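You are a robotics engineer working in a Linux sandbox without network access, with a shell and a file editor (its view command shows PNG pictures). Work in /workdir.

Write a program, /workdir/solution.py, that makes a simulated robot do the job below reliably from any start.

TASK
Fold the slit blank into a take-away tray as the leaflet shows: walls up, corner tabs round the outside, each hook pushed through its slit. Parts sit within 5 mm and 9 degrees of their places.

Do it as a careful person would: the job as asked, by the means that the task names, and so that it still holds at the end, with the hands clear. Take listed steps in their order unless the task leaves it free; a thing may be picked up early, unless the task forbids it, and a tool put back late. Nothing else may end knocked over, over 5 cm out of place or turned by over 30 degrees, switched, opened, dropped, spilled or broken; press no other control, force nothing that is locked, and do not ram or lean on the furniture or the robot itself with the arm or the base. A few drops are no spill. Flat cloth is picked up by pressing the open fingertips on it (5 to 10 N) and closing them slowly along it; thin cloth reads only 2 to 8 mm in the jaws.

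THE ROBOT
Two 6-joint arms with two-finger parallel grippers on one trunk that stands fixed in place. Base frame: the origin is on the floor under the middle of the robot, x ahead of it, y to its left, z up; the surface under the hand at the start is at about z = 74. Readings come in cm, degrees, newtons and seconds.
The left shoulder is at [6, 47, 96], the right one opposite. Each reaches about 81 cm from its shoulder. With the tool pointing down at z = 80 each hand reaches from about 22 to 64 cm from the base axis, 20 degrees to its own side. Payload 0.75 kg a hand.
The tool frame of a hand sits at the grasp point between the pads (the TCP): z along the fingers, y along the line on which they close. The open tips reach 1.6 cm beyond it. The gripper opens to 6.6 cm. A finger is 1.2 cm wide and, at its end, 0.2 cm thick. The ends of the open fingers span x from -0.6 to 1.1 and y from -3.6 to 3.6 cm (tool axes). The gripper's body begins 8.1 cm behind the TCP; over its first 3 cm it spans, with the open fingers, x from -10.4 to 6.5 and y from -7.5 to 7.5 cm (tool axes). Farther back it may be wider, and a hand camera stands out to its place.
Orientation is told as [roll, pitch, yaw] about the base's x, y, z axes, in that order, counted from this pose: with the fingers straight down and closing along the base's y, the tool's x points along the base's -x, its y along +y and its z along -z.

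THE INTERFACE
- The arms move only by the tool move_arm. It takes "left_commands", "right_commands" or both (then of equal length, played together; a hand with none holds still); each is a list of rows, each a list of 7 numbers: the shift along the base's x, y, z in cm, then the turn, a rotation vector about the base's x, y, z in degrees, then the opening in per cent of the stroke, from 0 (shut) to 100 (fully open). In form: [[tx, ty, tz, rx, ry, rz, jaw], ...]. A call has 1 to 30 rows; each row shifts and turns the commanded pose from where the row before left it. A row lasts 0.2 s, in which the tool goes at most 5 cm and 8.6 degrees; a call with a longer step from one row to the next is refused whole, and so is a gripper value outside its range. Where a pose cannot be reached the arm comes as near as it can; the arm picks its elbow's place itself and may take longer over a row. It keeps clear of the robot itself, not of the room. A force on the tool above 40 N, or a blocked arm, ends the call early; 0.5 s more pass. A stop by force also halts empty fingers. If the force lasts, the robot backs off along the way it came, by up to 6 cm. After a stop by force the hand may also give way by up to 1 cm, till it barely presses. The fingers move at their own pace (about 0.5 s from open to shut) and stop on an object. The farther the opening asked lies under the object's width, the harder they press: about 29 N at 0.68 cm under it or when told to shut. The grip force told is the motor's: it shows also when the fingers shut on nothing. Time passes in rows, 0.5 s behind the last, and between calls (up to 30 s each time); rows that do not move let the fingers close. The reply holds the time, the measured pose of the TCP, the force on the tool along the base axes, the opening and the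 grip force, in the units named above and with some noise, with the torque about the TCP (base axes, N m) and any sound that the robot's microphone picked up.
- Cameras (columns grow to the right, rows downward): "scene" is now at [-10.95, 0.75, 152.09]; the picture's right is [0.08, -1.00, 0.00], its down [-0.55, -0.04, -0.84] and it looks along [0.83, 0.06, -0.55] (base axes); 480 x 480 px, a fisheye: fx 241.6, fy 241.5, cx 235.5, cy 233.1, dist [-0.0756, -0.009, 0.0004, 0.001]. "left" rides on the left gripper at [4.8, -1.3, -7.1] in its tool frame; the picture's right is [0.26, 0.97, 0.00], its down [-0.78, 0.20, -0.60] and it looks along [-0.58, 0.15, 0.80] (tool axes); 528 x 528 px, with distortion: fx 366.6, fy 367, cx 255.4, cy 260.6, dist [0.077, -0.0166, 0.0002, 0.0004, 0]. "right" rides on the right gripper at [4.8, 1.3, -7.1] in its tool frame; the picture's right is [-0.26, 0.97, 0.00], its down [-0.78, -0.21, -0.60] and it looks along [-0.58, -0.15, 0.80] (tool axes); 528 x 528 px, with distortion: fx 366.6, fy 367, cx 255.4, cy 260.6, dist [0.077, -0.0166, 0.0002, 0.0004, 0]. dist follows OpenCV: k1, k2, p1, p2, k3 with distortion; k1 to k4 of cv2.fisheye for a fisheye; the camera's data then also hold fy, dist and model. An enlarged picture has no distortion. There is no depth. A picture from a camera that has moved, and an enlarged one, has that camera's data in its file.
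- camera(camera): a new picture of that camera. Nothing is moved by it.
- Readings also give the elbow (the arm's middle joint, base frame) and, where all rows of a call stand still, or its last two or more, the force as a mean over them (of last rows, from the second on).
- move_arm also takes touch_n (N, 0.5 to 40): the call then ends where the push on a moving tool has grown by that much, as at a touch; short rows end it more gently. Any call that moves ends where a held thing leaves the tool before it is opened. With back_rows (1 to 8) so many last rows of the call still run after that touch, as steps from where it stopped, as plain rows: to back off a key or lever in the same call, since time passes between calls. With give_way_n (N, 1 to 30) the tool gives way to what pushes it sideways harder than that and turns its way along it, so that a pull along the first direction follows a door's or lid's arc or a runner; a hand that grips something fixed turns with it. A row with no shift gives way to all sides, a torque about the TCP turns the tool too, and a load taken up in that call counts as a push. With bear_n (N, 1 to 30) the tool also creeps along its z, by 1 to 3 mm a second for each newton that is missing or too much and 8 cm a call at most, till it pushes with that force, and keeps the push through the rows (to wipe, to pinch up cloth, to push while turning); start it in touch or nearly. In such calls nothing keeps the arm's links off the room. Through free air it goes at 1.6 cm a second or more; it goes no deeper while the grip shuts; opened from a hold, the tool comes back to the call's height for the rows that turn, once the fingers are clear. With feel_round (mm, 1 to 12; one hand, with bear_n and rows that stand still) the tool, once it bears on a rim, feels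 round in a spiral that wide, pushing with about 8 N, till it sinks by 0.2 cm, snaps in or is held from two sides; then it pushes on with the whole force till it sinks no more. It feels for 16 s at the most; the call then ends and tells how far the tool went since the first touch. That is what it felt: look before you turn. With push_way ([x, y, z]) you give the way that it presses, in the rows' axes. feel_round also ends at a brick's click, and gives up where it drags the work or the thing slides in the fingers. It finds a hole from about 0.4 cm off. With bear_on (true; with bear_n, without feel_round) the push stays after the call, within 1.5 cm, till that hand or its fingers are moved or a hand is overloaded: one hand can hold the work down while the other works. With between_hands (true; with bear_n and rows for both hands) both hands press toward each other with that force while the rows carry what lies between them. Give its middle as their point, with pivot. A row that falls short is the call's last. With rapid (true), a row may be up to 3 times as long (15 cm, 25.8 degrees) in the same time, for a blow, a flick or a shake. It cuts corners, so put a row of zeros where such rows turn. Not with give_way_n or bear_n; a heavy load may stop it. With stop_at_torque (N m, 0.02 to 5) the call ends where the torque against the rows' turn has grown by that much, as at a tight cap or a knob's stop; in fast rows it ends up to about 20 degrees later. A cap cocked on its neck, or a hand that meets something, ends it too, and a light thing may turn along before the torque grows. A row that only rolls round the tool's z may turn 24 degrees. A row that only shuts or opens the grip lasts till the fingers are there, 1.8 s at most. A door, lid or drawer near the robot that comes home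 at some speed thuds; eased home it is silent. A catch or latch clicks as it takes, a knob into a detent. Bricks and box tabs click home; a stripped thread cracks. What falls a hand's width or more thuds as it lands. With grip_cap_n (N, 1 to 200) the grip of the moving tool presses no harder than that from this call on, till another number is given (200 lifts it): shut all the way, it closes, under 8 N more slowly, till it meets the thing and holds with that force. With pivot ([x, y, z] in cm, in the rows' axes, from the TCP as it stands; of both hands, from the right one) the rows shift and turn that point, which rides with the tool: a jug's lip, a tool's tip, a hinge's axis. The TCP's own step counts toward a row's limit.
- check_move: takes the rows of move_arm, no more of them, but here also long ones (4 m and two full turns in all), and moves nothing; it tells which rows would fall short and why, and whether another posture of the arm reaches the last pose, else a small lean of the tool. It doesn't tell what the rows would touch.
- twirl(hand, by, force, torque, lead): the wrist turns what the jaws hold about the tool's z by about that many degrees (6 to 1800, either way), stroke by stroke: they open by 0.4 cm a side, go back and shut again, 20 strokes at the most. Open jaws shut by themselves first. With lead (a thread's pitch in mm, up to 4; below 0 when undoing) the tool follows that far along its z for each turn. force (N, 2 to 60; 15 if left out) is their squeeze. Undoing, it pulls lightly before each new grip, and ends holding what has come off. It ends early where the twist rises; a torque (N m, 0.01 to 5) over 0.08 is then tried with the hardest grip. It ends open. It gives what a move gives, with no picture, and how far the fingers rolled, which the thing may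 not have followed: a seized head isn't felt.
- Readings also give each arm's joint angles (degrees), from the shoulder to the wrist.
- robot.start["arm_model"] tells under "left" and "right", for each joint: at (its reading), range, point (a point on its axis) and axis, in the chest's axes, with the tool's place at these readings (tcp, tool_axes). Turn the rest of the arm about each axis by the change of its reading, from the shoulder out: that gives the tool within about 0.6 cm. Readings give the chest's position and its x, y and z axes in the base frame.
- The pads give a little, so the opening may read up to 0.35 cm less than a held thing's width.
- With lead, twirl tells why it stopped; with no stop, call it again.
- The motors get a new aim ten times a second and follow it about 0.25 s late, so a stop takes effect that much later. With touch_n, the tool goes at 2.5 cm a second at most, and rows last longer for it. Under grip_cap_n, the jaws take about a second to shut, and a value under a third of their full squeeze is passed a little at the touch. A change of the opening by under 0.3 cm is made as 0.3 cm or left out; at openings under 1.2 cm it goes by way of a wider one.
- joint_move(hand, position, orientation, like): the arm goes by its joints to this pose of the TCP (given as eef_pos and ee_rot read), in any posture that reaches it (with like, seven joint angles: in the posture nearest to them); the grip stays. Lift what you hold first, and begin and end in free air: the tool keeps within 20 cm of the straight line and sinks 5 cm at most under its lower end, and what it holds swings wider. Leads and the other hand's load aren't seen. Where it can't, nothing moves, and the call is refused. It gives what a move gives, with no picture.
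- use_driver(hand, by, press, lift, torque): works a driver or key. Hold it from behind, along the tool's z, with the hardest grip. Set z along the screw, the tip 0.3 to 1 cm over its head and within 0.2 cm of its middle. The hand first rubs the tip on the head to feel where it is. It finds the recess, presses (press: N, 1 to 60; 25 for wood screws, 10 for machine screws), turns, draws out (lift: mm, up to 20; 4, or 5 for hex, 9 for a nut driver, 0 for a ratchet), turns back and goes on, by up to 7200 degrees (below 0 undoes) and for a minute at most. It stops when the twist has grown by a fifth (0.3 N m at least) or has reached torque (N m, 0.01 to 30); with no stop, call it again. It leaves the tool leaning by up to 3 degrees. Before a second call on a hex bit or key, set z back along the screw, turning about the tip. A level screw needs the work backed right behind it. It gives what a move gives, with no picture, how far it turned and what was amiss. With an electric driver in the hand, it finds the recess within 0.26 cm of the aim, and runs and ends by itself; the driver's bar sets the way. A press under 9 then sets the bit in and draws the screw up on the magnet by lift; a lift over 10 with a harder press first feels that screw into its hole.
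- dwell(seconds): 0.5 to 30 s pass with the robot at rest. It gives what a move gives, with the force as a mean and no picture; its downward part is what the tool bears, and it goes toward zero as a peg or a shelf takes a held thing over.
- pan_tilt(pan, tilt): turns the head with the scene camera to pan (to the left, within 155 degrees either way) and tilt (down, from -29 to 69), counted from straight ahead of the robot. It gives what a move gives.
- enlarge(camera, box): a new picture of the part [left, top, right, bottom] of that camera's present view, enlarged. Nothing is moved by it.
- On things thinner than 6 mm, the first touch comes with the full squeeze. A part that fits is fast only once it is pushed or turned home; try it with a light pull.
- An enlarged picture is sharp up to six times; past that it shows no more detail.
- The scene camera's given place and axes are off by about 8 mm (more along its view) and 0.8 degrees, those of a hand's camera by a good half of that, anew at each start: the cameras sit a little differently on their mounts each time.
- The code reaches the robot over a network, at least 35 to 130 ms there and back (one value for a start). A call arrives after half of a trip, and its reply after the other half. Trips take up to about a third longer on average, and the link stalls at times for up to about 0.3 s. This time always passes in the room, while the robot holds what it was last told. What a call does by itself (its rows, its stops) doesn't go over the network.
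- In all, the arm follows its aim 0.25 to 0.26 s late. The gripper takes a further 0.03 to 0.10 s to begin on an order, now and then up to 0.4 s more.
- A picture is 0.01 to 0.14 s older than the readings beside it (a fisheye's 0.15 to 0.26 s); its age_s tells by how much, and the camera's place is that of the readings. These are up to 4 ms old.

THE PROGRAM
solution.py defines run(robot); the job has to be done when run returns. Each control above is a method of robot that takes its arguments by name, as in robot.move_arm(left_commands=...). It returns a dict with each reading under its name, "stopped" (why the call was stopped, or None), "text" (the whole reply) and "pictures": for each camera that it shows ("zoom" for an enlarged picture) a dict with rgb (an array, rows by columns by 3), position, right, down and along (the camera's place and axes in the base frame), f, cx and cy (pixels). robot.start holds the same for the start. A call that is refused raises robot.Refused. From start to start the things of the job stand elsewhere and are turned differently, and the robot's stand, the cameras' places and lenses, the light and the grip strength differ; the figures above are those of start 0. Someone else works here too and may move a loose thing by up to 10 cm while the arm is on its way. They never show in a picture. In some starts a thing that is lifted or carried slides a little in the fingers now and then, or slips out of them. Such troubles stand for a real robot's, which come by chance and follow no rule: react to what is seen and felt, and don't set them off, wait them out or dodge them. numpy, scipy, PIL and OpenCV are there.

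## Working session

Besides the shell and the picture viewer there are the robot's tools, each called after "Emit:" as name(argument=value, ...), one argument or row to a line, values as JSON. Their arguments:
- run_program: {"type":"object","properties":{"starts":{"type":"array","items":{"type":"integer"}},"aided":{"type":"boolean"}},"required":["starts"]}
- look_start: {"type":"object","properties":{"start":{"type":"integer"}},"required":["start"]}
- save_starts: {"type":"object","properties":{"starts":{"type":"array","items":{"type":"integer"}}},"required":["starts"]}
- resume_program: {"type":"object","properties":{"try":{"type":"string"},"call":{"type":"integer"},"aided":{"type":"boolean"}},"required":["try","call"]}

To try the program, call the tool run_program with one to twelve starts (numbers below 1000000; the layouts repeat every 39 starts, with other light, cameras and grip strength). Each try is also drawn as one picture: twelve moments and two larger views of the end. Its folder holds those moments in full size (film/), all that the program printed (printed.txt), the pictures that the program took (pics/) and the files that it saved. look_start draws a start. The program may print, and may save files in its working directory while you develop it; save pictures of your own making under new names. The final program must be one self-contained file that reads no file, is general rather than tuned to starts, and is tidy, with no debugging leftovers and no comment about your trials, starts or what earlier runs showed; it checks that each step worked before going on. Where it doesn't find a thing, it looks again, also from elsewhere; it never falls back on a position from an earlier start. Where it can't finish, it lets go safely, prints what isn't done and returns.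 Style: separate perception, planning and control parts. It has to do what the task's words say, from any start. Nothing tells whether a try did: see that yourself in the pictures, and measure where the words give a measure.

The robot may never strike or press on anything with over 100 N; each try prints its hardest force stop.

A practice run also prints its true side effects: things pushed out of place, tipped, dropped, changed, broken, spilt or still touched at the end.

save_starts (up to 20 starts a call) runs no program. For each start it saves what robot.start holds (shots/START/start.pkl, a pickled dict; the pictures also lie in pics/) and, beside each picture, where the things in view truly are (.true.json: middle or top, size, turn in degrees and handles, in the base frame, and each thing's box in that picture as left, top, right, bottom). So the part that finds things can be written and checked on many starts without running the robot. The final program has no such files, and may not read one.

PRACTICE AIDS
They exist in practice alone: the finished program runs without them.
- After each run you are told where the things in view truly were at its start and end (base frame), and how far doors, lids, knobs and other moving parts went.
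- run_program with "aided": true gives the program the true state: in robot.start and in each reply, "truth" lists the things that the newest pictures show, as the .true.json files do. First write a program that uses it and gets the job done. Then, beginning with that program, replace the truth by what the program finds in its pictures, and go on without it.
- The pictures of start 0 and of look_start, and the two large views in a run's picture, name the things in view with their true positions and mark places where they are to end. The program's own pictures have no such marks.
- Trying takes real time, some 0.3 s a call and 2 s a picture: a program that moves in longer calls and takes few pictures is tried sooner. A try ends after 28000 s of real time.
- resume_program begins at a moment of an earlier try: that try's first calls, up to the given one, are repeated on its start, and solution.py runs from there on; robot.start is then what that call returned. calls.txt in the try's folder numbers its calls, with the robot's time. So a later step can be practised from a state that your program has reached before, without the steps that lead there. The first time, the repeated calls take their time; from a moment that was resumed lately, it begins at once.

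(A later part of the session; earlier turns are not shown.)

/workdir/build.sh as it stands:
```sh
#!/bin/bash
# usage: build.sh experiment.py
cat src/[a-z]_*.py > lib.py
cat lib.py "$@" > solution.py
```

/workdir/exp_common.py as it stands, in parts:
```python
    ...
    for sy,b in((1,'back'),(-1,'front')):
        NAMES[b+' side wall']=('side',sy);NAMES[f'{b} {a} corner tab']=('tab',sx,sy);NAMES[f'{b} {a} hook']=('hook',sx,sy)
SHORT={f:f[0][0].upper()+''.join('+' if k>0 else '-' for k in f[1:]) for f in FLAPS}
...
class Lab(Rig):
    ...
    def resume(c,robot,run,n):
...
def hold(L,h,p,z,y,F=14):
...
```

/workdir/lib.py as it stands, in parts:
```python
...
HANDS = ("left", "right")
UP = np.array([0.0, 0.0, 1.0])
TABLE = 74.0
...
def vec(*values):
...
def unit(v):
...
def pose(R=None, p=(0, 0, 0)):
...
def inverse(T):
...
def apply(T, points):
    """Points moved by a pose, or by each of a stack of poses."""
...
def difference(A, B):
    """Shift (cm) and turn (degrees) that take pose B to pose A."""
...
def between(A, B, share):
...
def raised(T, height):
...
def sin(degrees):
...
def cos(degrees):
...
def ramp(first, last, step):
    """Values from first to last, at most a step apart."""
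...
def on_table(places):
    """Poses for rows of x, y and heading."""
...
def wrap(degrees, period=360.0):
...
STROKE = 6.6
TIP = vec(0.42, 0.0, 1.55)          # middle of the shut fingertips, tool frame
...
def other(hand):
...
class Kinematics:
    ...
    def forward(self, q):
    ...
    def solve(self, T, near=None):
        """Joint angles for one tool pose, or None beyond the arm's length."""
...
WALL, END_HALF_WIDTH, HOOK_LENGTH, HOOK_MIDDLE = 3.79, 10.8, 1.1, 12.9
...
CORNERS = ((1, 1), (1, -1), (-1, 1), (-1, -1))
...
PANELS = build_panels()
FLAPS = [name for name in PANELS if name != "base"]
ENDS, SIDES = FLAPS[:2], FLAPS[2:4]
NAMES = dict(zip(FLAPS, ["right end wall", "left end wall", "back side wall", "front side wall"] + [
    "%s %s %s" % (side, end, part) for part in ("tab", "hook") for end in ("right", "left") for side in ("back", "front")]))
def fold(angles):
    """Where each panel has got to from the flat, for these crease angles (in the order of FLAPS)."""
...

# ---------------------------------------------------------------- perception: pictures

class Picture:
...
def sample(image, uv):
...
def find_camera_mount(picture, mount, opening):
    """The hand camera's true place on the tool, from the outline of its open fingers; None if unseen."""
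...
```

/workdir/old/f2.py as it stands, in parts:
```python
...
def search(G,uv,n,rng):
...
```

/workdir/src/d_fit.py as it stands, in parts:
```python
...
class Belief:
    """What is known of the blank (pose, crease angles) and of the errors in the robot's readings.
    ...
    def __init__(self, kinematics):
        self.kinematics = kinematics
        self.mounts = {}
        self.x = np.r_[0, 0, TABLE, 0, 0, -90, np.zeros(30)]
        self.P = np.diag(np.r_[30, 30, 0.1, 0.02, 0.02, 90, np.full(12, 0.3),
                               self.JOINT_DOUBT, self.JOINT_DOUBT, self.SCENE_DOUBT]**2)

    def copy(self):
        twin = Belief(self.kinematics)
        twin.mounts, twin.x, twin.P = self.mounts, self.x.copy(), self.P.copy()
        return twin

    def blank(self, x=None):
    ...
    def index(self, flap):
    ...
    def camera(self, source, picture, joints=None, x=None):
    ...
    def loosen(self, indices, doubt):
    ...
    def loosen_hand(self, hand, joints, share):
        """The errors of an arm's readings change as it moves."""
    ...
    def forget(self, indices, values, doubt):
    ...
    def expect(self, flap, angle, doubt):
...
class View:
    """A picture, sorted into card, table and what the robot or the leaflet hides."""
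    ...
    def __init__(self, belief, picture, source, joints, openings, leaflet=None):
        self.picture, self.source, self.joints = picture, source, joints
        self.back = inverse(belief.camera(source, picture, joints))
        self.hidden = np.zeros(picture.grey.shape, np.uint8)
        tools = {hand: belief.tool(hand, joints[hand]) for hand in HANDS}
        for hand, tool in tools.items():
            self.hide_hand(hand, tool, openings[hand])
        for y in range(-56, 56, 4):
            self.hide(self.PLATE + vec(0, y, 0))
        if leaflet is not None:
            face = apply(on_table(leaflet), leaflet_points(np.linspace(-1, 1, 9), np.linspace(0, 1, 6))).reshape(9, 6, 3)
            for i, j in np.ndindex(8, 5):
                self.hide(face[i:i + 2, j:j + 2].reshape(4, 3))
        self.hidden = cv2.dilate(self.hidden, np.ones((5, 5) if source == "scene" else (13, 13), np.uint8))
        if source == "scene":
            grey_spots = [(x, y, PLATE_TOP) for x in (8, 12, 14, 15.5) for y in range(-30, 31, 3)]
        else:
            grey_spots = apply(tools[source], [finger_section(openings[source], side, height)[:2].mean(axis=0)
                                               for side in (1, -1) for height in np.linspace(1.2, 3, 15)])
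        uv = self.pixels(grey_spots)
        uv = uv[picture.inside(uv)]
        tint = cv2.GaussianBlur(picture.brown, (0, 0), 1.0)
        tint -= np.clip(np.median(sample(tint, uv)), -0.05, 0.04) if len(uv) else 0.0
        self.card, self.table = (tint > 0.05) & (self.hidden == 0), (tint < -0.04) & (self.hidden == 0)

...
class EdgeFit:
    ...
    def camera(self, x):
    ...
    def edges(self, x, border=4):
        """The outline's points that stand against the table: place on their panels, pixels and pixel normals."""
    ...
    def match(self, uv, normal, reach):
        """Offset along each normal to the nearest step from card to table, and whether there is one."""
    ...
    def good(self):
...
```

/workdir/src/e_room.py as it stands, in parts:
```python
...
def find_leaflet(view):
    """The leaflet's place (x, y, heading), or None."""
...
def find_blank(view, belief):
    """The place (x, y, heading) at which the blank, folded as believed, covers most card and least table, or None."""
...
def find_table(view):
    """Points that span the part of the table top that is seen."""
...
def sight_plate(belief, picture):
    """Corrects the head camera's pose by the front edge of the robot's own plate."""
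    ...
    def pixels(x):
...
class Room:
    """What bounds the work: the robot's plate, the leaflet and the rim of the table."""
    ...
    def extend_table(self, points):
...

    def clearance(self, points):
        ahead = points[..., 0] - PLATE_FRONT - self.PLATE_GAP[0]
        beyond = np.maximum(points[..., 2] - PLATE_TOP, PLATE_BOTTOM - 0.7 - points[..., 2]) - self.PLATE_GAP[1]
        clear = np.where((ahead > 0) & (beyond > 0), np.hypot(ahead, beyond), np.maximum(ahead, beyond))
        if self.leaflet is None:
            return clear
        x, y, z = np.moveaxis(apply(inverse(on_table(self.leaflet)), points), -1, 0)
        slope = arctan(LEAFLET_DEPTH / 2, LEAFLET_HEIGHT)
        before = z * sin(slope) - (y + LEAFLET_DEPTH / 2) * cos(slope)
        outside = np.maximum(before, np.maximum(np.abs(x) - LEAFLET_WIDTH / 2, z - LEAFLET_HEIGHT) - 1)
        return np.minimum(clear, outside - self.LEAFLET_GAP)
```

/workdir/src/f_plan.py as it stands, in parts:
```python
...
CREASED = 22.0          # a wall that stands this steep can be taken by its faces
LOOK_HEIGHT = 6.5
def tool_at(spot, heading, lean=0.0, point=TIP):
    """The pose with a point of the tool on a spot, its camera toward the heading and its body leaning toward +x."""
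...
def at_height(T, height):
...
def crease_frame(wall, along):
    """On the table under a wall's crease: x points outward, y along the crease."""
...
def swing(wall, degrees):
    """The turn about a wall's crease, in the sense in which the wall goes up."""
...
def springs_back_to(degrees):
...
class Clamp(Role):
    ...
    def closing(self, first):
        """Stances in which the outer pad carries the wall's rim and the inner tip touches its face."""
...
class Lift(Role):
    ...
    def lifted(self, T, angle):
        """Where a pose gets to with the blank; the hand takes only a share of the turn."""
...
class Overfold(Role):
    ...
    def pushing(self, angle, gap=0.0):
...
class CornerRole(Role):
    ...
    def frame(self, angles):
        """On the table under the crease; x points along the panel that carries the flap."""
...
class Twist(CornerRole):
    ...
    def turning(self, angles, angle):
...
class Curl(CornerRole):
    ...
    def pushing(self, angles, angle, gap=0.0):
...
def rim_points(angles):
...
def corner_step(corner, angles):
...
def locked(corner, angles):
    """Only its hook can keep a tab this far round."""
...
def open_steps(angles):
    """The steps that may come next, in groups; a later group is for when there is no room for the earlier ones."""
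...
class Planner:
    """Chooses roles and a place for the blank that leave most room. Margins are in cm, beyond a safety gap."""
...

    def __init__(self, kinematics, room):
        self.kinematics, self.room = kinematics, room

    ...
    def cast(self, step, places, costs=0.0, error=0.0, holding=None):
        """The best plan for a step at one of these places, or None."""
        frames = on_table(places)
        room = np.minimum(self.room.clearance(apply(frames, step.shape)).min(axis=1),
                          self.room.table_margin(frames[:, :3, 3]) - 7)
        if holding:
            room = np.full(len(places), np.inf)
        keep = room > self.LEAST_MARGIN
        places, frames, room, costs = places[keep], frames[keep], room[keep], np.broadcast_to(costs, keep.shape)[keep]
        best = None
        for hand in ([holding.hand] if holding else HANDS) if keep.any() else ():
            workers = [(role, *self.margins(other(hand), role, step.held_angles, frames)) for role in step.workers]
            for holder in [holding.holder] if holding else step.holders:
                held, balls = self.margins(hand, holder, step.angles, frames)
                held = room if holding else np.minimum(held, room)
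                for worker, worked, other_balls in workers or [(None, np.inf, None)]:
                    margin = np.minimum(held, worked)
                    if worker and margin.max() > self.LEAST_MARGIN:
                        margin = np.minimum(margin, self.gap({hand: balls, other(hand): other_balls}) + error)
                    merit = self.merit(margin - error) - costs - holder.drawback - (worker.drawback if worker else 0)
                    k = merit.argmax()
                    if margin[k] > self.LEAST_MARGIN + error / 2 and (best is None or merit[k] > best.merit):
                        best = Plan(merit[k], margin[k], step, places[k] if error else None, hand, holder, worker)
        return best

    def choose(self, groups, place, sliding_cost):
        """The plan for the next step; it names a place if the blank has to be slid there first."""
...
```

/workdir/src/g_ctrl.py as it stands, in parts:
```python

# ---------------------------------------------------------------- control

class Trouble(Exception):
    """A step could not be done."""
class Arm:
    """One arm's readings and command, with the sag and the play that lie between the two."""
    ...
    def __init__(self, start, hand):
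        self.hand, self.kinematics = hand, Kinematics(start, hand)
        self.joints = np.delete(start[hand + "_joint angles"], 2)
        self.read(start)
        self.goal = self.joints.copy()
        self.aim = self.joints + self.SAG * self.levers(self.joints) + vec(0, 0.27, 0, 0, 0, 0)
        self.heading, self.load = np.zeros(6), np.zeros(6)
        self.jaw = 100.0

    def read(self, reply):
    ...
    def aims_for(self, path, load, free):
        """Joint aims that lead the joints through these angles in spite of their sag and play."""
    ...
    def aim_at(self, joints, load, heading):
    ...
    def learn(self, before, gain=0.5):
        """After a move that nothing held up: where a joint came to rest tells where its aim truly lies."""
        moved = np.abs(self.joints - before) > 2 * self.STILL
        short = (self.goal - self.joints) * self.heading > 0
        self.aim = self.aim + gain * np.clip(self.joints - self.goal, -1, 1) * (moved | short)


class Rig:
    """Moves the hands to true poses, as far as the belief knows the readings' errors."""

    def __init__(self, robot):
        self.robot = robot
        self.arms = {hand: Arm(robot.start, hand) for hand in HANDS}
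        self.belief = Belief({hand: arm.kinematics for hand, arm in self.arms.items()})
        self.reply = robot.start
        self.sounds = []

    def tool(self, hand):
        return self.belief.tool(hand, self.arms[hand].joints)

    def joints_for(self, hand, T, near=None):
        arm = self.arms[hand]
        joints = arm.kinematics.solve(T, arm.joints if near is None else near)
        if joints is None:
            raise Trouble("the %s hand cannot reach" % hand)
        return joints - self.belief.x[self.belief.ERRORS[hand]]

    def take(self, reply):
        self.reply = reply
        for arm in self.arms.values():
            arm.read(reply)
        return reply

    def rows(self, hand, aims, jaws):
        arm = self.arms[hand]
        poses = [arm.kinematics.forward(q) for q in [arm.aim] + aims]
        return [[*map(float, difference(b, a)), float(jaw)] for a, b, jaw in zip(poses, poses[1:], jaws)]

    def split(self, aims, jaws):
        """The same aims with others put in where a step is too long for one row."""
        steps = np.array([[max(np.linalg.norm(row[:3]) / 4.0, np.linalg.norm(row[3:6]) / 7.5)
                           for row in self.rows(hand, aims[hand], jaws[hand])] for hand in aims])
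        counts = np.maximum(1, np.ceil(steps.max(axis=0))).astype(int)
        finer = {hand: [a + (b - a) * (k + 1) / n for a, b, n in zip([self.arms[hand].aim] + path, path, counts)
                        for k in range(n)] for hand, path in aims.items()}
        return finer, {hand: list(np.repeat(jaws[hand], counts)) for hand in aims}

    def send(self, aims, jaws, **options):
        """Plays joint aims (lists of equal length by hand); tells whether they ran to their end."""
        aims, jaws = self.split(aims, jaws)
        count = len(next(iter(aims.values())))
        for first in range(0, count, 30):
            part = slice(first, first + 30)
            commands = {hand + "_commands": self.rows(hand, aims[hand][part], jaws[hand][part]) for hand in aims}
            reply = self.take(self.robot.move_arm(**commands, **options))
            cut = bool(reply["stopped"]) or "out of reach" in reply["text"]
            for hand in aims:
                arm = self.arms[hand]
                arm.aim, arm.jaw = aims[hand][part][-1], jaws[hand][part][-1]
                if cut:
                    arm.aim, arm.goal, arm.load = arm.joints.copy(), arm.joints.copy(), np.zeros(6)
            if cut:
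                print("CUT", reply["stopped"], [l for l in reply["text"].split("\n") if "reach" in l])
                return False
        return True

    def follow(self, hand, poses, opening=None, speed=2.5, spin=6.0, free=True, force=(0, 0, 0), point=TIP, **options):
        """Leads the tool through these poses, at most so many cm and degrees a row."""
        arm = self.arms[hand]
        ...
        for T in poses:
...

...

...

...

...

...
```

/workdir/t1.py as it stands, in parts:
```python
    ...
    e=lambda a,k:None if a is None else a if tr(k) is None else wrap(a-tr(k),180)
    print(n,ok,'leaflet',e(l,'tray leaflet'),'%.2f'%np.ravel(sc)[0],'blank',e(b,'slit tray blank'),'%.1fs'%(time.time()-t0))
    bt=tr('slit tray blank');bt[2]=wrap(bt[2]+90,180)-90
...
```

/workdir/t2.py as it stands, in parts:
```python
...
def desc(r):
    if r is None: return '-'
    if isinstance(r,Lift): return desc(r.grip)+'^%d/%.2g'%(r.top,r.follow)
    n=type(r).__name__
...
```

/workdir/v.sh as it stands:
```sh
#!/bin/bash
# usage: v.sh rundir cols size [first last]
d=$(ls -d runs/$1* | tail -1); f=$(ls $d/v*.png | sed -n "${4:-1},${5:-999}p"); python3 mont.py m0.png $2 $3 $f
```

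```bash
cd /workdir && python3 - <<'E'
s=open('src/e_room.py').read()
s=s.replace('''    def clearance(self, points):
''','''    def clearance(self, points, light=False):
        """How far points keep beyond the gaps; for light card, a want of room at the leaflet counts less."""
''')
s=s.replace('''        return np.minimum(clear, outside - self.LEAFLET_GAP)
''','''        outside -= self.LEAFLET_GAP
        return np.minimum(clear, np.maximum(outside, outside / 6) if light else outside)
''')
open('src/e_room.py','w').write(s)
s=open('src/f_plan.py').read()
s=s.replace("self.room.clearance(apply(frames, step.shape))","self.room.clearance(apply(frames, step.shape), light=True)")
open('src/f_plan.py','w').write(s)

s=open('src/d_fit.py').read()
s=s.replace("        self.mounts = {}\n","        self.mounts, self.tints = {}, {}\n")
s=s.replace("twin.mounts, twin.x, twin.P = self.mounts, self.x.copy(), self.P.copy()","twin.mounts, twin.tints, twin.x, twin.P = self.mounts, self.tints, self.x.copy(), self.P.copy()")
s=s.replace("""        tint -= np.clip(np.median(sample(tint, uv)), -0.05, 0.04) if len(uv) else 0.0
""","""        if len(uv) >= 20:
            belief.tints[source] = np.clip(np.median(sample(tint, uv)), -0.05, 0.04)
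        tint -= belief.tints.get(source, 0.0)
""")
open('src/d_fit.py','w').write(s)

s=open('src/g_ctrl.py').read()
s=s[:s.index("class Rig:")]
s=s.replace("# ---------------------------------------------------------------- control\n","# ---------------------------------------------------------------- control: the arms\n")
s=s.replace('''        self.heading, self.load = np.zeros(6), np.zeros(6)
        self.jaw = 100.0
''','''        self.heading, self.load = np.zeros(6), np.zeros(6)
        self.jaw = STROKE
''')
s+='''class Rig:
    """Moves the hands to poses in the blank's frame, as far as the belief knows the readings' errors."""
    TRAVEL_HEIGHT, PARK = 10.0, vec(30, 35, TABLE + 14)
    TIP_BIAS = 0.17     # the fingertips meet a surface this much lower than the cameras tell

    def __init__(self, robot):
        self.robot = robot
        self.arms = {hand: Arm(robot.start, hand) for hand in HANDS}
        self.belief = Belief({hand: arm.kinematics for hand, arm in self.arms.items()})
        self.clicks = 0

    def take(self, reply):
        self.clicks += "click" in reply["text"]
        for arm in self.arms.values():
            arm.read(reply)
        return reply

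    def rest(self, seconds=0.5):
        self.take(self.robot.dwell(seconds=seconds))

    def tool(self, hand, joints=None):
        return inverse(self.belief.blank()) @ self.belief.tool(hand, self.arms[hand].joints if joints is None else joints)

    def tip(self, hand):
        return apply(self.tool(hand), TIP)

    def joints_for(self, hand, T, near=None):
        joints = self.arms[hand].kinematics.solve(self.belief.blank() @ T, near)
        if joints is None:
            raise Trouble("the %s hand cannot reach" % hand)
        return joints - self.belief.x[self.belief.ERRORS[hand]]

    def load_for(self, hand, force, point=TIP):
        return self.arms[hand].load_for(self.belief.blank()[:3, :3] @ force, point)

    def rows(self, hand, aims, jaws):
        arm = self.arms[hand]
        poses = [arm.kinematics.forward(q) for q in [arm.aim] + aims]
        return [[*map(float, difference(b, a)), float(np.clip(100 * jaw / STROKE, 0, 100))]
                for a, b, jaw in zip(poses, poses[1:], jaws)]

    def split(self, aims, jaws):
        """The same aims with others put in where a step is too long for one row."""
        steps = np.array([[max(np.linalg.norm(row[:3]) / 4.0, np.linalg.norm(row[3:6]) / 7.5)
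                           for row in self.rows(hand, aims[hand], jaws[hand])] for hand in aims])
        counts = np.maximum(1, np.ceil(steps.max(axis=0))).astype(int)
        finer = {hand: [a + (b - a) * (k + 1) / n for a, b, n in zip([self.arms[hand].aim] + path, path, counts)
                        for k in range(n)] for hand, path in aims.items()}
        return finer, {hand: list(np.repeat(jaws[hand], counts)) for hand in aims}

    def send(self, aims, jaws, loose=False, **options):
        """Plays joint aims and openings (lists of equal length by hand); loose: the card may leave the pads."""
        while any(aims.values()):
            aims, jaws = self.split(aims, jaws)
            commands = {hand + "_commands": self.rows(hand, aims[hand][:30], jaws[hand][:30]) for hand in aims}
            reply = self.take(self.robot.move_arm(**commands, **options))
            slip = re.search(r"row (\\d+).*left the tool", reply["stopped"] or "")
            fault = reply["stopped"] or ("a pose was out of reach" if "out of reach" in reply["text"] else None)
            played = int(slip.group(1)) if slip else 30
            for hand in aims:
                arm = self.arms[hand]
                arm.aim, arm.jaw = aims[hand][:played][-1], jaws[hand][:played][-1]
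                aims[hand], jaws[hand] = aims[hand][played:], jaws[hand][played:]
                if fault:
                    balance = arm.aim_at(arm.joints.copy(), np.zeros(6), np.zeros(6))
                    arm.aim = balance if slip else arm.joints.copy()
            if fault and not (slip and loose):
                raise Trouble(fault)

    def route(self, hand, poses, speed=2.5, spin=6.0, free=True):
        """Joint angles that lead the tool through these poses, at most so many cm and degrees a row."""
        arm = self.arms[hand]
        path = [arm.joints if free else arm.goal]
        at = self.tool(hand, path[0])
        for T in poses:
            d = difference(T, at)
            for share in ramp(0, 1, 1 / max(1, np.linalg.norm(d[:3]) / speed, np.linalg.norm(d[3:]) / spin))[1:]:
                path.append(self.joints_for(hand, between(at, T, share), path[-1]))
            at = T
        return path[1:]

    def lead(self, hand, path, opening=None, free=True, force=(0, 0, 0), point=TIP, **options):
        """Goes through joint angles; free: nothing touches the hand. Else a point of it comes to push with a force."""
        arm, before = self.arms[hand], self.arms[hand].joints
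        jaws = list(np.broadcast_to(arm.jaw if opening is None else opening, len(path)))
        self.send({hand: arm.aims_for(path, self.load_for(hand, force, point), free)}, {hand: jaws}, **options)
        if free:
            arm.learn(before)

    def follow(self, hand, poses, opening=None, speed=2.5, free=True, **options):
        self.lead(hand, self.route(hand, poses, speed, free=free), opening, free, **options)

    def settle(self, hand, T, within=0.07):
        for _ in range(5):
            self.follow(hand, [T])
            if np.linalg.norm(self.tip(hand) - apply(T, TIP)) < within:
                break

    def grip(self, hand, opening, **options):
        self.send({hand: [self.arms[hand].aim]}, {hand: [opening]}, loose=True, **options)

    def bear(self, hand, newtons, sink=0.0):
        """Sinks by the shoulder alone, which leaves the other joints' play as it is, and presses down."""
        arm, load = self.arms[hand], self.load_for(hand, -newtons * UP)
        shoulder = np.eye(6)[1]
        lever = np.radians(load[1] * arm.STIFFNESS[1] * 100 / newtons)
        start, aim = arm.aim, arm.aim_at(arm.joints + shoulder * sink / lever, load, shoulder)
        self.send({hand: [start + (aim - start) * k / 3 for k in (1, 2, 3)]}, {hand: [arm.jaw] * 3})

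    def land(self, hand, T, within):
        """Sets the fingertips down lightly, after lining them up on the arc along which they will sink."""
        T = raised(T, -self.TIP_BIAS)
        spot = apply(T, TIP)
        arm = spot - apply(inverse(self.belief.blank()), self.arms[hand].kinematics.shoulder)
        way = np.r_[-arm[:2] * arm[2] / (arm[:2] @ arm[:2]), 1]
        for _ in range(5):
            for height in (0.85, 0.5):
                self.follow(hand, [pose(None, way * height) @ T])
            off = self.tip(hand) - spot
            if np.linalg.norm(off - way * off[2]) < within:
                break
        self.bear(hand, 2, sink=off[2])

    def rise(self, hand, height):
        """Goes straight up, and on to the same pose with no load left."""
        self.arms[hand].goal = self.arms[hand].joints.copy()
        T = self.tool(hand)
        if self.tip(hand)[2] < height - 1:
            self.follow(hand, [raised(T, 0.3), raised(T, 1), at_height(T, height)], free=False, loose=True)

    def parked(self, hand):
        """Joint angles at which a hand is out of the way and may spin."""
        return self.arms[hand].kinematics.solve(tool_at(self.PARK * vec(1, 1 if hand == "left" else -1, 1), 180))

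    def swing_through(self, hand, stops):
        path = [self.arms[hand].joints]
        for stop in stops:
            path += list(np.linspace(path[-1], stop, int(np.max(np.abs(stop - path[-1]) / vec(4, 4, 5, 6, 6, 7))) + 2)[1:])
        self.lead(hand, path[1:], STROKE)

    def park(self, hand):
        self.rise(hand, self.TRAVEL_HEIGHT)
        self.swing_through(hand, [np.r_[self.parked(hand)[:5], self.arms[hand].joints[5]]])

    def travel(self, hand, T):
        """Brings the open hand to a pose from above; a long spin is made where the hand parks."""
        self.rise(hand, self.TRAVEL_HEIGHT)
        above, spin = self.joints_for(hand, at_height(T, self.TRAVEL_HEIGHT)), self.arms[hand].joints[5]
        detour = [np.r_[self.parked(hand)[:5], angle] for angle in (spin, above[5]) if abs(above[5] - spin) > 40]
        self.swing_through(hand, detour + [above, self.joints_for(hand, T, above)])


# ---------------------------------------------------------------- control: looking

class Eyes:
    """Takes pictures and keeps the belief and the room up to date with them."""
    HEAD_POSES = ((0, 52), (18, 46), (-18, 46), (0, 60))

    def __init__(self, rig):
        self.rig, self.robot, self.belief, self.room = rig, rig.robot, rig.belief, Room()
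        self.head = None
        self.last_joints = {hand: arm.joints for hand, arm in rig.arms.items()}

    def picture(self, camera):
        return Picture(self.robot.camera(camera=camera)["pictures"][camera])

    def view(self, picture, source, leaflet):
        arms = self.rig.arms
        return View(self.belief, picture, source, {hand: arms[hand].joints for hand in HANDS},
                    {hand: arms[hand].opening for hand in HANDS}, leaflet)

    def calibrate(self, hand):
        """Finds how the camera sits on the open hand; tells whether the fingers were seen well enough for that."""
        self.rig.rest()
        picture = self.picture(hand)
        told = inverse(self.rig.arms[hand].pose) @ picture.pose
        found = find_camera_mount(picture, told, STROKE)
        self.belief.mounts[hand] = told if found is None else found
        return found is not None

    def absorb(self, view):
        fit = fit_blank(self.belief, view)
        if fit.good():
            self.belief.x, self.belief.P = fit.x, fit.P
        return fit.good()

    def look(self, hand):
        """Looks at the blank from a hand; it must be about where it is thought to be."""
        self.rig.rest()
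        joints = self.rig.arms[hand].joints
        self.belief.loosen_hand(hand, joints, min(1, 0.15 + np.abs(joints - self.last_joints[hand]).max() / 40))
        self.last_joints[hand] = joints
        if not self.absorb(self.view(self.picture(hand), hand, self.room.leaflet)):
            raise Trouble("the %s hand does not see the blank where it was" % hand)

    def survey(self):
        """Finds the leaflet, the table and the blank from the head, turning it elsewhere until it has."""
        for head in self.HEAD_POSES:
            turned, self.head = head != self.head, head
            if turned:
                self.rig.take(self.robot.pan_tilt(pan=head[0], tilt=head[1]))
            self.rig.rest()
            picture = self.picture("scene")
            if turned:
                sight_plate(self.belief, picture)
            leaflet = find_leaflet(self.view(picture, "scene", None))
            if leaflet is not None:
                self.room.leaflet = leaflet
            if self.room.leaflet is None and head != self.HEAD_POSES[-1]:
                continue
            if self.locate(self.view(picture, "scene", self.room.leaflet)):
                return
        raise Trouble("the blank is not to be seen")

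    def locate(self, view):
        place = find_blank(view, self.belief)
        if place is None:
            return False
        self.belief.forget(Belief.PLACE, place, vec(1, 1, 3))
        middle = np.clip(view.pixels([[*place[:2], TABLE]])[0], 70, view.picture.size - 70)
        box = [int(pixel) for pixel in np.r_[middle - 68, middle + 68]]
        close = Picture(self.robot.enlarge(camera="scene", box=box)["pictures"]["zoom"])
        if not self.absorb(self.view(close, "scene", self.room.leaflet)):
            return False
        if self.room.table is None:
            self.room.extend_table(apply(self.belief.blank(), rim_points(self.belief.angles())))
        self.room.extend_table(find_table(view))
        return True
'''
s=s.replace("* (moved | short)\n\n\nclass","* (moved | short)\n\n\nclass")
open('src/g_ctrl.py','w').write(s)
E
cat > src/h_skills.py <<'E'


# ---------------------------------------------------------------- control: skills

class Skills:
    """Carries out the roles. Each skill looks before it touches and raises Trouble where it fails."""

    def __init__(self, rig, eyes):
        self.rig, self.eyes, self.belief = rig, eyes, rig.belief

    def angle(self, flap):
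        return self.belief.angles()[flap]

    def approach(self, hand, T):
        self.rig.travel(hand, at_height(T, LOOK_HEIGHT))
        self.eyes.look(hand)

    def look_from(self, hand, T, opening=None):
        self.rig.follow(hand, [T], opening)
        self.eyes.look(hand)

    def touched(self, doubt, *flaps):
        """The blank and these flaps may have given a little."""
        self.belief.loosen(Belief.PLACE, doubt * vec(1, 1, 4))
        self.belief.loosen([self.belief.index(flap) for flap in flaps], 3)

    def shut(self, hand):
        """Shuts the jaws on a sheet of card, with a second go if they stall short of it."""
        if self.rig.arms[hand].opening > 0.35:
            self.rig.grip(hand, 1.8)
            self.rig.grip(hand, 0)
        if self.rig.arms[hand].opening > 0.5:
            raise Trouble("the %s hand's jaws do not shut" % hand)

    def let_go(self, hand):
        arm = self.rig.arms[hand]
        if np.any(arm.load):
            self.rig.lead(hand, [arm.joints] * 2, free=False, loose=True)
        if arm.opening < 3.5:
            self.rig.grip(hand, max(3.5, arm.opening + 0.7), grip_cap_n=200)
        self.rig.rise(hand, LOOK_HEIGHT)

    def press(self, hand, T, newtons):
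        self.approach(hand, T)
        self.look_from(hand, raised(T, 2), 0)
        self.rig.land(hand, T, within=0.3)
        self.rig.bear(hand, newtons)

    def unpress(self, hand):
        rig, T = self.rig, self.rig.tool(hand)
        rig.follow(hand, [T @ pose(None, -UP)], speed=0.3, free=False)
        rig.follow(hand, [raised(T @ pose(None, -UP), LOOK_HEIGHT - 1)])

    def slide(self, presses, goal):
        """Slides the blank to a place under pressed fingertips."""
        rig, newtons = self.rig, 6
        for hand, role in presses.items():
            self.press(hand, role.pose, newtons)
        start, back = self.belief.place(), inverse(on_table(self.belief.place()))
        count = int(max(8, np.linalg.norm((goal - start) * vec(2, 2, 0.5))))
        moves, aims = back @ on_table(np.linspace(start, goal, count + 1)[1:]), {}
        for hand in presses:
            arm, tip = rig.arms[hand], rig.tip(hand)
            arm.goal = arm.joints.copy()
            path = rig.route(hand, moves @ rig.tool(hand))
            load = rig.load_for(hand, newtons * (0.4 * unit(apply(moves[-1], tip) - tip) - UP))
            aims[hand] = arm.aims_for(path[:2], load, False) + arm.aims_for(path[2:], load, False)
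        rig.send(aims, {hand: [0] * count for hand in presses})
        self.belief.x[Belief.PLACE] = goal
        for hand in presses:
            rig.bear(hand, 3)
        for hand in presses:
            self.unpress(hand)

    def pinch(self, hand, role):
        rig = self.rig
        self.approach(hand, role.holding)
        self.look_from(hand, raised(role.holding, 2.5))
        self.look_from(hand, raised(role.holding, 1.2), role.WIDTH + 0.38)
        rig.land(hand, role.holding, within=0.05)
        rig.grip(hand, 0, grip_cap_n=4)
        rig.rest(1)
        if abs(rig.arms[hand].opening - role.WIDTH) > 0.2:
            raise Trouble("the fingertips missed the strip beside the slit")

    def clamp(self, hand, role):
        rig = self.rig
        self.approach(hand, role.closing(self.angle(role.wall))[0][0])
        if self.angle(role.wall) + role.lean < CREASED:
            raise Trouble("the %s lies too flat to be taken" % NAMES[role.wall])
        poses, gaps = zip(*role.closing(self.angle(role.wall)))
        jaws = [gap - 0.35 if gap > 0.5 else 0 for gap in gaps]
        rig.follow(hand, [at_height(poses[0], WALL * sin(self.angle(role.wall)) + 1.5)], max(3, gaps[0] + 1.5))
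        rig.follow(hand, [raised(poses[0], 0.6)])
        rig.follow(hand, poses[:1])
        rig.grip(hand, jaws[0])
        if len(poses) > 1:
            path = [rig.joints_for(hand, T, rig.arms[hand].joints) for T in poses[1:]]
            rig.lead(hand, path, jaws[1:], free=False, loose=True)
        self.belief.expect(role.wall, np.clip(self.angle(role.wall), 85 - role.lean, 92 - role.lean), 3)
        self.shut(hand)
        self.touched(0.4)
        self.eyes.look(hand)

    def brace(self, hand, role):
        self.clamp(hand, role)
        self.rig.arms[hand].goal, T = self.rig.arms[hand].joints.copy(), self.rig.tool(hand)
        self.rig.follow(hand, [swing(role.wall, angle) @ T for angle in np.linspace(0, role.LEAN + role.lean, 4)[1:]], free=False)
        self.rig.bear(hand, 4, sink=0.3)
        self.belief.expect(role.wall, 90, 1.5)
        self.touched(0.3)

    def crease(self, plan):
        """One hand pins a wall to the table, and the other tips the rest of the blank up."""
        rig, hand, lift, wall = self.rig, plan.hand, plan.holder, plan.holder.wall
        self.press(other(hand), plan.worker.pose, 16)
        rig.arms[hand].goal, T = rig.arms[hand].joints.copy(), rig.tool(hand)
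        rest = springs_back_to(lift.top)
        for flap in [wall] + [("tab", wall[1], k) for k in (1, -1) if wall in ENDS]:
            self.belief.expect(flap, rest - 3, 7)
        rig.follow(hand, [lift.lifted(T, angle) for angle in np.r_[0.2, 0.4, 0.7, ramp(1, lift.top, 1.5)]],
                   free=False, force=0.7 * UP)
        rig.rest(3)
        rig.follow(hand, [lift.lifted(T, angle) for angle in ramp(lift.top, rest, 3)], free=False)
        self.unpress(other(hand))
        rig.follow(hand, [lift.lifted(T, angle) for angle in ramp(rest, 0, 2)], free=False)
        self.touched(0.8)
        self.eyes.look(other(hand))
        if self.angle(wall) < CREASED:
            raise Trouble("the %s took too little of a crease" % NAMES[wall])

    def overfold(self, hand, role):
        rig = self.rig
        self.approach(hand, role.pushing(self.angle(role.wall), 1.3))
        for top, newtons in ((170, 2.5), (176, 5)):
            first = self.angle(role.wall)
            beside = role.pushing(first, 1.2)
            rig.follow(hand, [at_height(beside, LOOK_HEIGHT), raised(beside, 0.8)])
            rig.follow(hand, [beside])
            self.belief.expect(role.wall, 92, 5)
            for low, high in ((min(first, 89), 90), (90, top)):
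                rig.follow(hand, [role.pushing(angle) for angle in ramp(low, high, 5)], free=False,
                           point=role.finger, force=role.frame[:3, :3] @ vec(-sin(high), 0, cos(high)) * newtons)
            rig.rest(2)
            rig.follow(hand, [role.pushing(angle) for angle in ramp(top, 75, 12)]
                       + [at_height(role.pushing(75), LOOK_HEIGHT)], free=False)
            self.touched(0.3)
            self.look_from(hand, role.viewing)
            if self.angle(role.wall) > 90:
                return
        if self.angle(role.wall) < 85:
            raise Trouble("the %s does not stay up" % NAMES[role.wall])

    def inspect_corner(self, hand, role):
        """Looks down on a corner's tab and hook."""
        self.rig.rise(hand, 5)
        self.touched(0.15, ("tab", *role.corner))
        spot = apply(fold(self.belief.x[Belief.ANGLES])[("hook", *role.corner)], PANELS[("hook", *role.corner)].crease)
        T = self.rig.tool(hand)
        self.look_from(hand, at_height(pose(T[:3, :3], spot - 1.5 * T[:3, 0]), 5), STROKE)

    def twist(self, hand, role):
        rig = self.rig

        def ready():
            return role.turning(self.belief.angles(), self.angle(role.flap))

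        self.approach(hand, ready())
        self.look_from(hand, at_height(ready(), 4.5))
        self.look_from(hand, ready(), 3.5)
        rig.settle(hand, ready())
        rig.grip(hand, 0)
        self.shut(hand)
        angles = self.belief.angles()
        self.belief.expect(role.flap, 52, 10)
        rig.follow(hand, [role.turning(angles, angle) for angle in ramp(angles[role.flap], role.TOP, 6)], free=False)
        rig.rest(2)
        rig.follow(hand, [role.turning(angles, angle) for angle in ramp(role.TOP, 58, 6)], free=False, loose=True)
        rig.grip(hand, 1.5)
        self.inspect_corner(hand, role)

    def curl(self, hand, role):
        rig = self.rig

        def ready(gap):
            return role.pushing(self.belief.angles(), self.angle(role.flap), gap)

        self.approach(hand, ready(0.6))
        rig.follow(hand, [at_height(ready(0.6), 4.2)], role.OPENING)
        self.look_from(hand, ready(0.6))
        rig.settle(hand, ready(0.25))
        angles = self.belief.angles()
        inward = -role.frame(angles)[:3, 0]
        self.belief.expect(role.flap, 92, 6)
        for low, high in ((min(angles[role.flap], 89), 90), (90, role.CAUGHT)):
            rig.follow(hand, [role.pushing(angles, angle) for angle in np.linspace(low, high, 5)],
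                       free=False, force=1.5 * inward, loose=True)
        rig.follow(hand, [role.pushing(angles, angle) for angle in np.linspace(role.CAUGHT, 180, 4)[1:]], 0,
                   free=False, force=inward, loose=True, grip_cap_n=15)
        rig.grip(hand, 3, grip_cap_n=200)
        self.inspect_corner(hand, role)

    def tuck(self, hand, role):
        rig = self.rig

        def ready():
            return role.pushing(self.belief.angles(), self.angle(role.flap), 0.7)

        self.approach(hand, ready())
        rig.grip(hand, role.OPENING)
        self.look_from(hand, ready())
        angles, clicks = self.belief.angles(), rig.clicks
        for low, high in ((min(angles[role.flap], 64), 65), (65, 82), (82, 90)):
            rig.follow(hand, [role.pushing(angles, angle) for angle in ramp(low, high, 4)], free=False, loose=True)
        gaps = np.linspace(role.OPENING, 0.45, 8)[1:]
        path = [rig.joints_for(hand, role.pushing(angles, 90, opening=gap), rig.arms[hand].joints) for gap in gaps]
        rig.lead(hand, path, gaps * (gaps > 0.5), free=False, loose=True)
        self.belief.expect(role.flap, *((88, 4) if rig.clicks > clicks else (50, 12)))
        rig.grip(hand, 4)
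        self.touched(0, ("end", role.corner[0]))
        self.inspect_corner(hand, role)


# ---------------------------------------------------------------- control: the job

class Job:
    """Looks at how far the tray has got, does the next step, and so on; a step that fails is tried again."""
    TRIES, ROUNDS = 5, 90

    def __init__(self, robot):
        self.faults = (Trouble, robot.Refused)
        self.rig = Rig(robot)
        self.eyes, self.belief = Eyes(self.rig), self.rig.belief
        self.skills = Skills(self.rig, self.eyes)
        self.planner = Planner(self.belief.kinematics, self.eyes.room)
        self.tries, self.slides = Counter(), 0

    def get_ready(self):
        unsure = [hand for hand in HANDS if not self.eyes.calibrate(hand)]
        self.clear_hands()
        for hand in unsure:
            self.eyes.calibrate(hand)

    def clear_hands(self, order=HANDS):
        for action in (self.skills.let_go, self.rig.park):
            for hand in order:
                for _ in range(3):
                    try:
                        action(hand)
                        break
                    except self.faults as fault:
                        print("While clearing the %s hand: %s" % (hand, fault))

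    def carry_out(self, plan):
        skills, grip = self.skills, getattr(plan.holder, "grip", plan.holder)
        work = {Overfold: skills.overfold, Twist: skills.twist, Curl: skills.curl, Tuck: skills.tuck}
        before = skills.angle(grip.wall)
        self.tries[plan.step.name] += 1
        try:
            {Pinch: skills.pinch, Clamp: skills.clamp, Brace: skills.brace}[type(grip)](plan.hand, grip)
            if isinstance(plan.worker, Pin):
                skills.crease(plan)
            step = plan
            while step and type(step.worker) in work:
                work[type(step.worker)](other(plan.hand), step.worker)
                step = self.sequel(step)
        finally:
            self.clear_hands((other(plan.hand), plan.hand))
            held = skills.angle(grip.wall)
            tied = any(locked(corner, self.belief.angles()) for corner in CORNERS if ("side", corner[1]) == grip.wall)
            if held > 70:
                self.belief.expect(grip.wall, *((88, 2) if tied else (before, 2) if before > 70 else (50, 5)))

    def sequel(self, plan):
        """The next step at the same corner, if the last one worked and the holding hand can stay as it is."""
        angles = self.belief.angles()
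        if not isinstance(plan.worker, CornerRole) or locked(plan.worker.corner, angles):
            return None
        step = corner_step(plan.worker.corner, angles)
        if step.name == plan.step.name:
            raise Trouble("the %s has not gone far enough" % NAMES[plan.worker.flap])
        plan = self.planner.cast(step, self.belief.place()[None], holding=plan)
        if plan is None or plan.margin < 0 or self.tries[step.name] >= self.TRIES:
            return None
        self.tries[step.name] += 1
        return plan

    def advance(self):
        """Does one step, or slides the blank to where it can be done; False when there is none left to try."""
        self.eyes.survey()
        angles, place = self.belief.angles(), self.belief.place()
        groups = [[step for step in steps if self.tries[step.name] < self.TRIES] for steps in open_steps(angles)]
        plan = self.planner.choose(groups, place, 0.8 + 1.5 * self.slides)
        if plan is None or self.slides > self.TRIES:
            return False
        if plan.place is None:
            self.slides = 0
            self.carry_out(plan)
            return True
        self.slides += 1
        presses = self.planner.presses(angles, place, plan.place)
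        try:
            self.skills.slide(presses, plan.place)
        finally:
            self.clear_hands()
        return True

    def work(self):
        for _ in range(self.ROUNDS):
            try:
                if not self.advance():
                    break
            except self.faults as fault:
                print("Trying again:", fault)

    def report(self):
        angles = self.belief.angles()
        amiss = ["the %s is not upright" % NAMES[wall] for wall in ENDS + SIDES if abs(angles[wall] - 90) > 9]
        amiss += ["the %s is not in its slit" % NAMES[("hook", *corner)] for corner in CORNERS if not locked(corner, angles)]
        print("Not done: " + "; ".join(amiss) if amiss else "The tray is folded and all four hooks hold.")


def run(robot):
    job = Job(robot)
    job.get_ready()
    job.work()
    job.report()
E
cat > harness.py <<'E'


# ======== development harness ========
import pickle,time,glob,traceback
from PIL import Image, ImageDraw
np.set_printoptions(precision=2,suppress=True,linewidth=200)
SHORT={f:f[0][0].upper()+''.join('+' if k>0 else '-' for k in f[1:]) for f in FLAPS}
TNAMES={NAMES[f].replace(' tab',' corner tab'):f for f in FLAPS}
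class D: n=0;pic=0;true={};new={};place=None;leaf=None;verbose=True;stop=None;resume=None;fit=None;t0=time.time();job=None;steps=999
class Halt(BaseException): pass
class Counted:
    def __init__(s,r): s.r=r;s.start=r.start;s.Refused=r.Refused
    def __getattr__(s,k):
        if k.startswith('__'): raise AttributeError(k)
        f=getattr(s.r,k)
        def g(**a):
            D.n+=1;r=f(**a);D.reply=r
            for l in r.get('text','').split('\n'):
                if re.search('heard',l,re.I): print('   SOUND',D.n,l)
                if 'out of reach' in l: print('   REACH',D.n,l[-150:])
            if r.get('stopped'): print('   CUT',D.n,r['stopped'][:90])
            if r.get('pictures') and r.get('truth'):
                T={t['name']:t for t in r['truth']};b=T.get('slit tray blank')
                if b: D.place=vec(*b['centre'][:2],wrap(b['yaw']+90,180)-90,b['centre'][2]-74.1,b['tilt'])
                if 'tray leaflet' in T: D.leaf=vec(*T['tray leaflet']['centre'][:2],T['tray leaflet']['yaw'])
                D.new={TNAMES[k[16:]]:t['now'] for k,t in T.items() if k[16:] in TNAMES};D.true.update(D.new)
            return r
        return g
def overlay(fit):
    im=fit.picture.rgb.copy();v=fit.view
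    im[v.hidden>0]=(im[v.hidden>0]*.7+vec(50,0,50)).astype(np.uint8)
    _,_,uv,n=fit.edges(fit.x)
    if len(uv):
        off,found=fit.match(uv,n,3);sh=sample(v.hidden,uv)==0
        for u,h,l in zip(uv,found&(abs(off)<2),sh):
            cv2.circle(im,(int(u[0]*16),int(u[1]*16)),16,(120,120,120) if not l else (0,255,0) if h else (255,0,0),-1,cv2.LINE_AA,4)
    return im
def save(im,t):
    im=Image.fromarray(im);d=ImageDraw.Draw(im);d.rectangle([0,12,6*len(t)+4,24],fill=(0,0,0));d.text((2,12),t,fill=(255,255,0));im.save(f'v{D.pic:03d}.jpg',quality=88);D.pic+=1
_fit=fit_blank
def fit_blank(belief,view):
    t=time.time();f=_fit(belief,view);J=D.job;sd=np.sqrt(np.diag(f.P))
    ang=' '.join('%s=%.0f/%s%s'%(SHORT[k],f.x[i],'%.0f'%D.new[k] if k in D.new else '','?'*int(sd[i]>3.5)) for k in FLAPS for i in [belief.index(k)]
                 if (abs(f.x[i]-belief.x[i])>1.5 or belief.P[i,i]>4*f.P[i,i] or (view.source=='scene' and f.x[i]>3) or (k in D.new and abs(f.x[i]-D.new[k])>3)))
    src=view.source
    if src=='scene': where='at %s'%f.x[[0,1,5]].round(1)+('' if D.place is None else ' err %s'%(f.x[[0,1,5]]-D.place[:3]).round(1))+(' leaf %s'%(J.eyes.room.leaflet-(0 if D.leaf is None else D.leaf)).round(1) if J.eyes.room.leaflet is not None else ' NO LEAF')
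    else:
        tip=lambda x:apply(inverse(belief.blank(x))@belief.tool(src,view.joints[src],x),TIP)
        where='d%s'%(tip(f.x)-tip(belief.x))+(' TILT %s'%D.place[3:] if D.place is not None and D.place[4]>.5 else '')
    line='v%d %s %s n%d %.2f m%d %s %s'%(D.pic,src[0].upper(),'ok' if f.good() else 'BAD',f.count,f.share,f.mismatch,where,ang)
    print('   ',line)
    pickle.dump(dict(call=D.n,x=belief.x,P=belief.P,mounts=belief.mounts,tints=belief.tints,source=src,joints=view.joints,openings={h:a.opening for h,a in J.rig.arms.items()},leaflet=J.eyes.room.leaflet,true=dict(D.true),new=D.new,place=D.place,fx=f.x),open(f'f{D.pic:03d}.pkl','wb'))
    save(overlay(f),line[:86]);return f
def desc(r):
    if r is None: return '-'
    if isinstance(r,Lift): return desc(r.grip)+'^%d/%.2g'%(r.top,r.follow)
    n=type(r).__name__
    if isinstance(r,Clamp): return '%s(%s,%.0f,%d,%d)'%(n,SHORT[r.wall],(inverse(crease_frame(r.wall,0))@r.frame)[1,3],r.heading,r.lean)
    if isinstance(r,CornerRole): return n+'%+d'%r.facing
    return n+'%.2f'%r.drawback
def hook(c,name,before=None,after=None):
    f=getattr(c,name)
    def g(s,*a,**k):
        if before: before(s,*a,**k)
        r=f(s,*a,**k)
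        if after: after(s,r,*a,**k)
        return r
    setattr(c,name,g)
def checkpoint(job):
    R=job.rig.robot;keep=(R.r,R.start,R.Refused,job.faults);R.r=R.start=R.Refused=job.faults=None
    room=job.eyes.room;hull=room.table;room.table=None if hull is None else hull.points[hull.vertices]
    pickle.dump((job,D.true),open(f'ck{D.n}.pkl','wb'));R.r,R.start,R.Refused,job.faults=keep;room.table=hull
def dump(o):
    return {k:v for k,v in o.__dict__.items() if not isinstance(v,(Rig,Eyes,Skills,Planner,Belief,Room,Counted,Kinematics)) and k not in('arms','kinematics','faults','table')}
def parts(j): return [j,j.rig,j.eyes,j.skills,j.belief,j.eyes.room]+[j.rig.arms[h] for h in HANDS]
def checkpoint(job):
    t=job.eyes.room.table
    pickle.dump(([dump(o) for o in parts(job)],None if t is None else t.points[t.vertices],D.true,D.start),open(f'ck{D.n}.pkl','wb'));D.ck=D.n
def announce(job,p):
    print('== [%d] %s m%.1f %s %s %s (%.0fs)'%(D.ck,p.step.name,p.margin,p.hand,desc(p.holder),desc(p.worker),time.time()-D.t0))
    D.steps-=1
    if D.steps<0 or (D.stop and D.stop in p.step.name): raise Halt
hook(Job,'advance',before=checkpoint)
hook(Job,'carry_out',before=announce)
hook(Job,'sequel',after=lambda s,r,p:r and print('  + %s m%.1f %s'%(r.step.name,r.margin,desc(r.worker))))
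hook(Skills,'slide',before=lambda s,p,g:print('== [%d] slide'%D.ck,list(p),g))
hook(Skills,'shut',before=lambda s,h:print('    shut w%.2f'%s.rig.arms[h].opening,s.rig.tip(h)))
hook(Rig,'land',after=lambda s,r,h,T,within:within<.1 and print('    landed',s.tip(h)-apply(T,TIP),'w%.2f'%s.arms[h].opening))
hook(Skills,'pinch',after=lambda s,r,h,role:print('    pinched w%.2f'%s.rig.arms[h].opening))
hook(Eyes,'calibrate',after=lambda s,r,h:r or print('NO MOUNT',h))
def run(robot):
    R=Counted(robot)
    if D.resume:
        state,table,D.true,R.start=pickle.load(open(glob.glob('/workdir/runs/%s*/ck%d.pkl'%D.resume)[0],'rb'));D.n=D.resume[1]
    D.start={k:v for k,v in R.start.items() if k!='pictures'}
    job=D.job=Job(R)
    try:
        if D.resume:
            for o,d in zip(parts(job),state): o.__dict__.update(d)
            if table is not None: job.eyes.room.extend_table(table)
        else: job.get_ready()
        job.work();job.report()
    except Halt: print('halted')
    except Exception: traceback.print_exc(file=__import__('sys').stdout)
    print('END calls',D.n,'pics',D.pic,'%.0fs'%(time.time()-D.t0),' '.join('%s=%.0f'%(SHORT[f],D.true[f]) for f in FLAPS if f in D.true))
E
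cat > p.sh <<'E'
#!/bin/bash
d=$(ls -d runs/${1:-}* | tail -1); echo $d; sed -E -e 's/\[ +/[/g; s/ +\]/]/g; s/([^ ]) +/\1 /g' $d/printed.txt | cut -c1-${2:-170}
E
sed -i 's/v\*.png/v*.jpg/' v.sh
echo "D.steps=2;Job.ROUNDS=6" > opt.py; ./build.sh harness.py opt.py; python3 -c "import solution"
```

```text
(no output)
```

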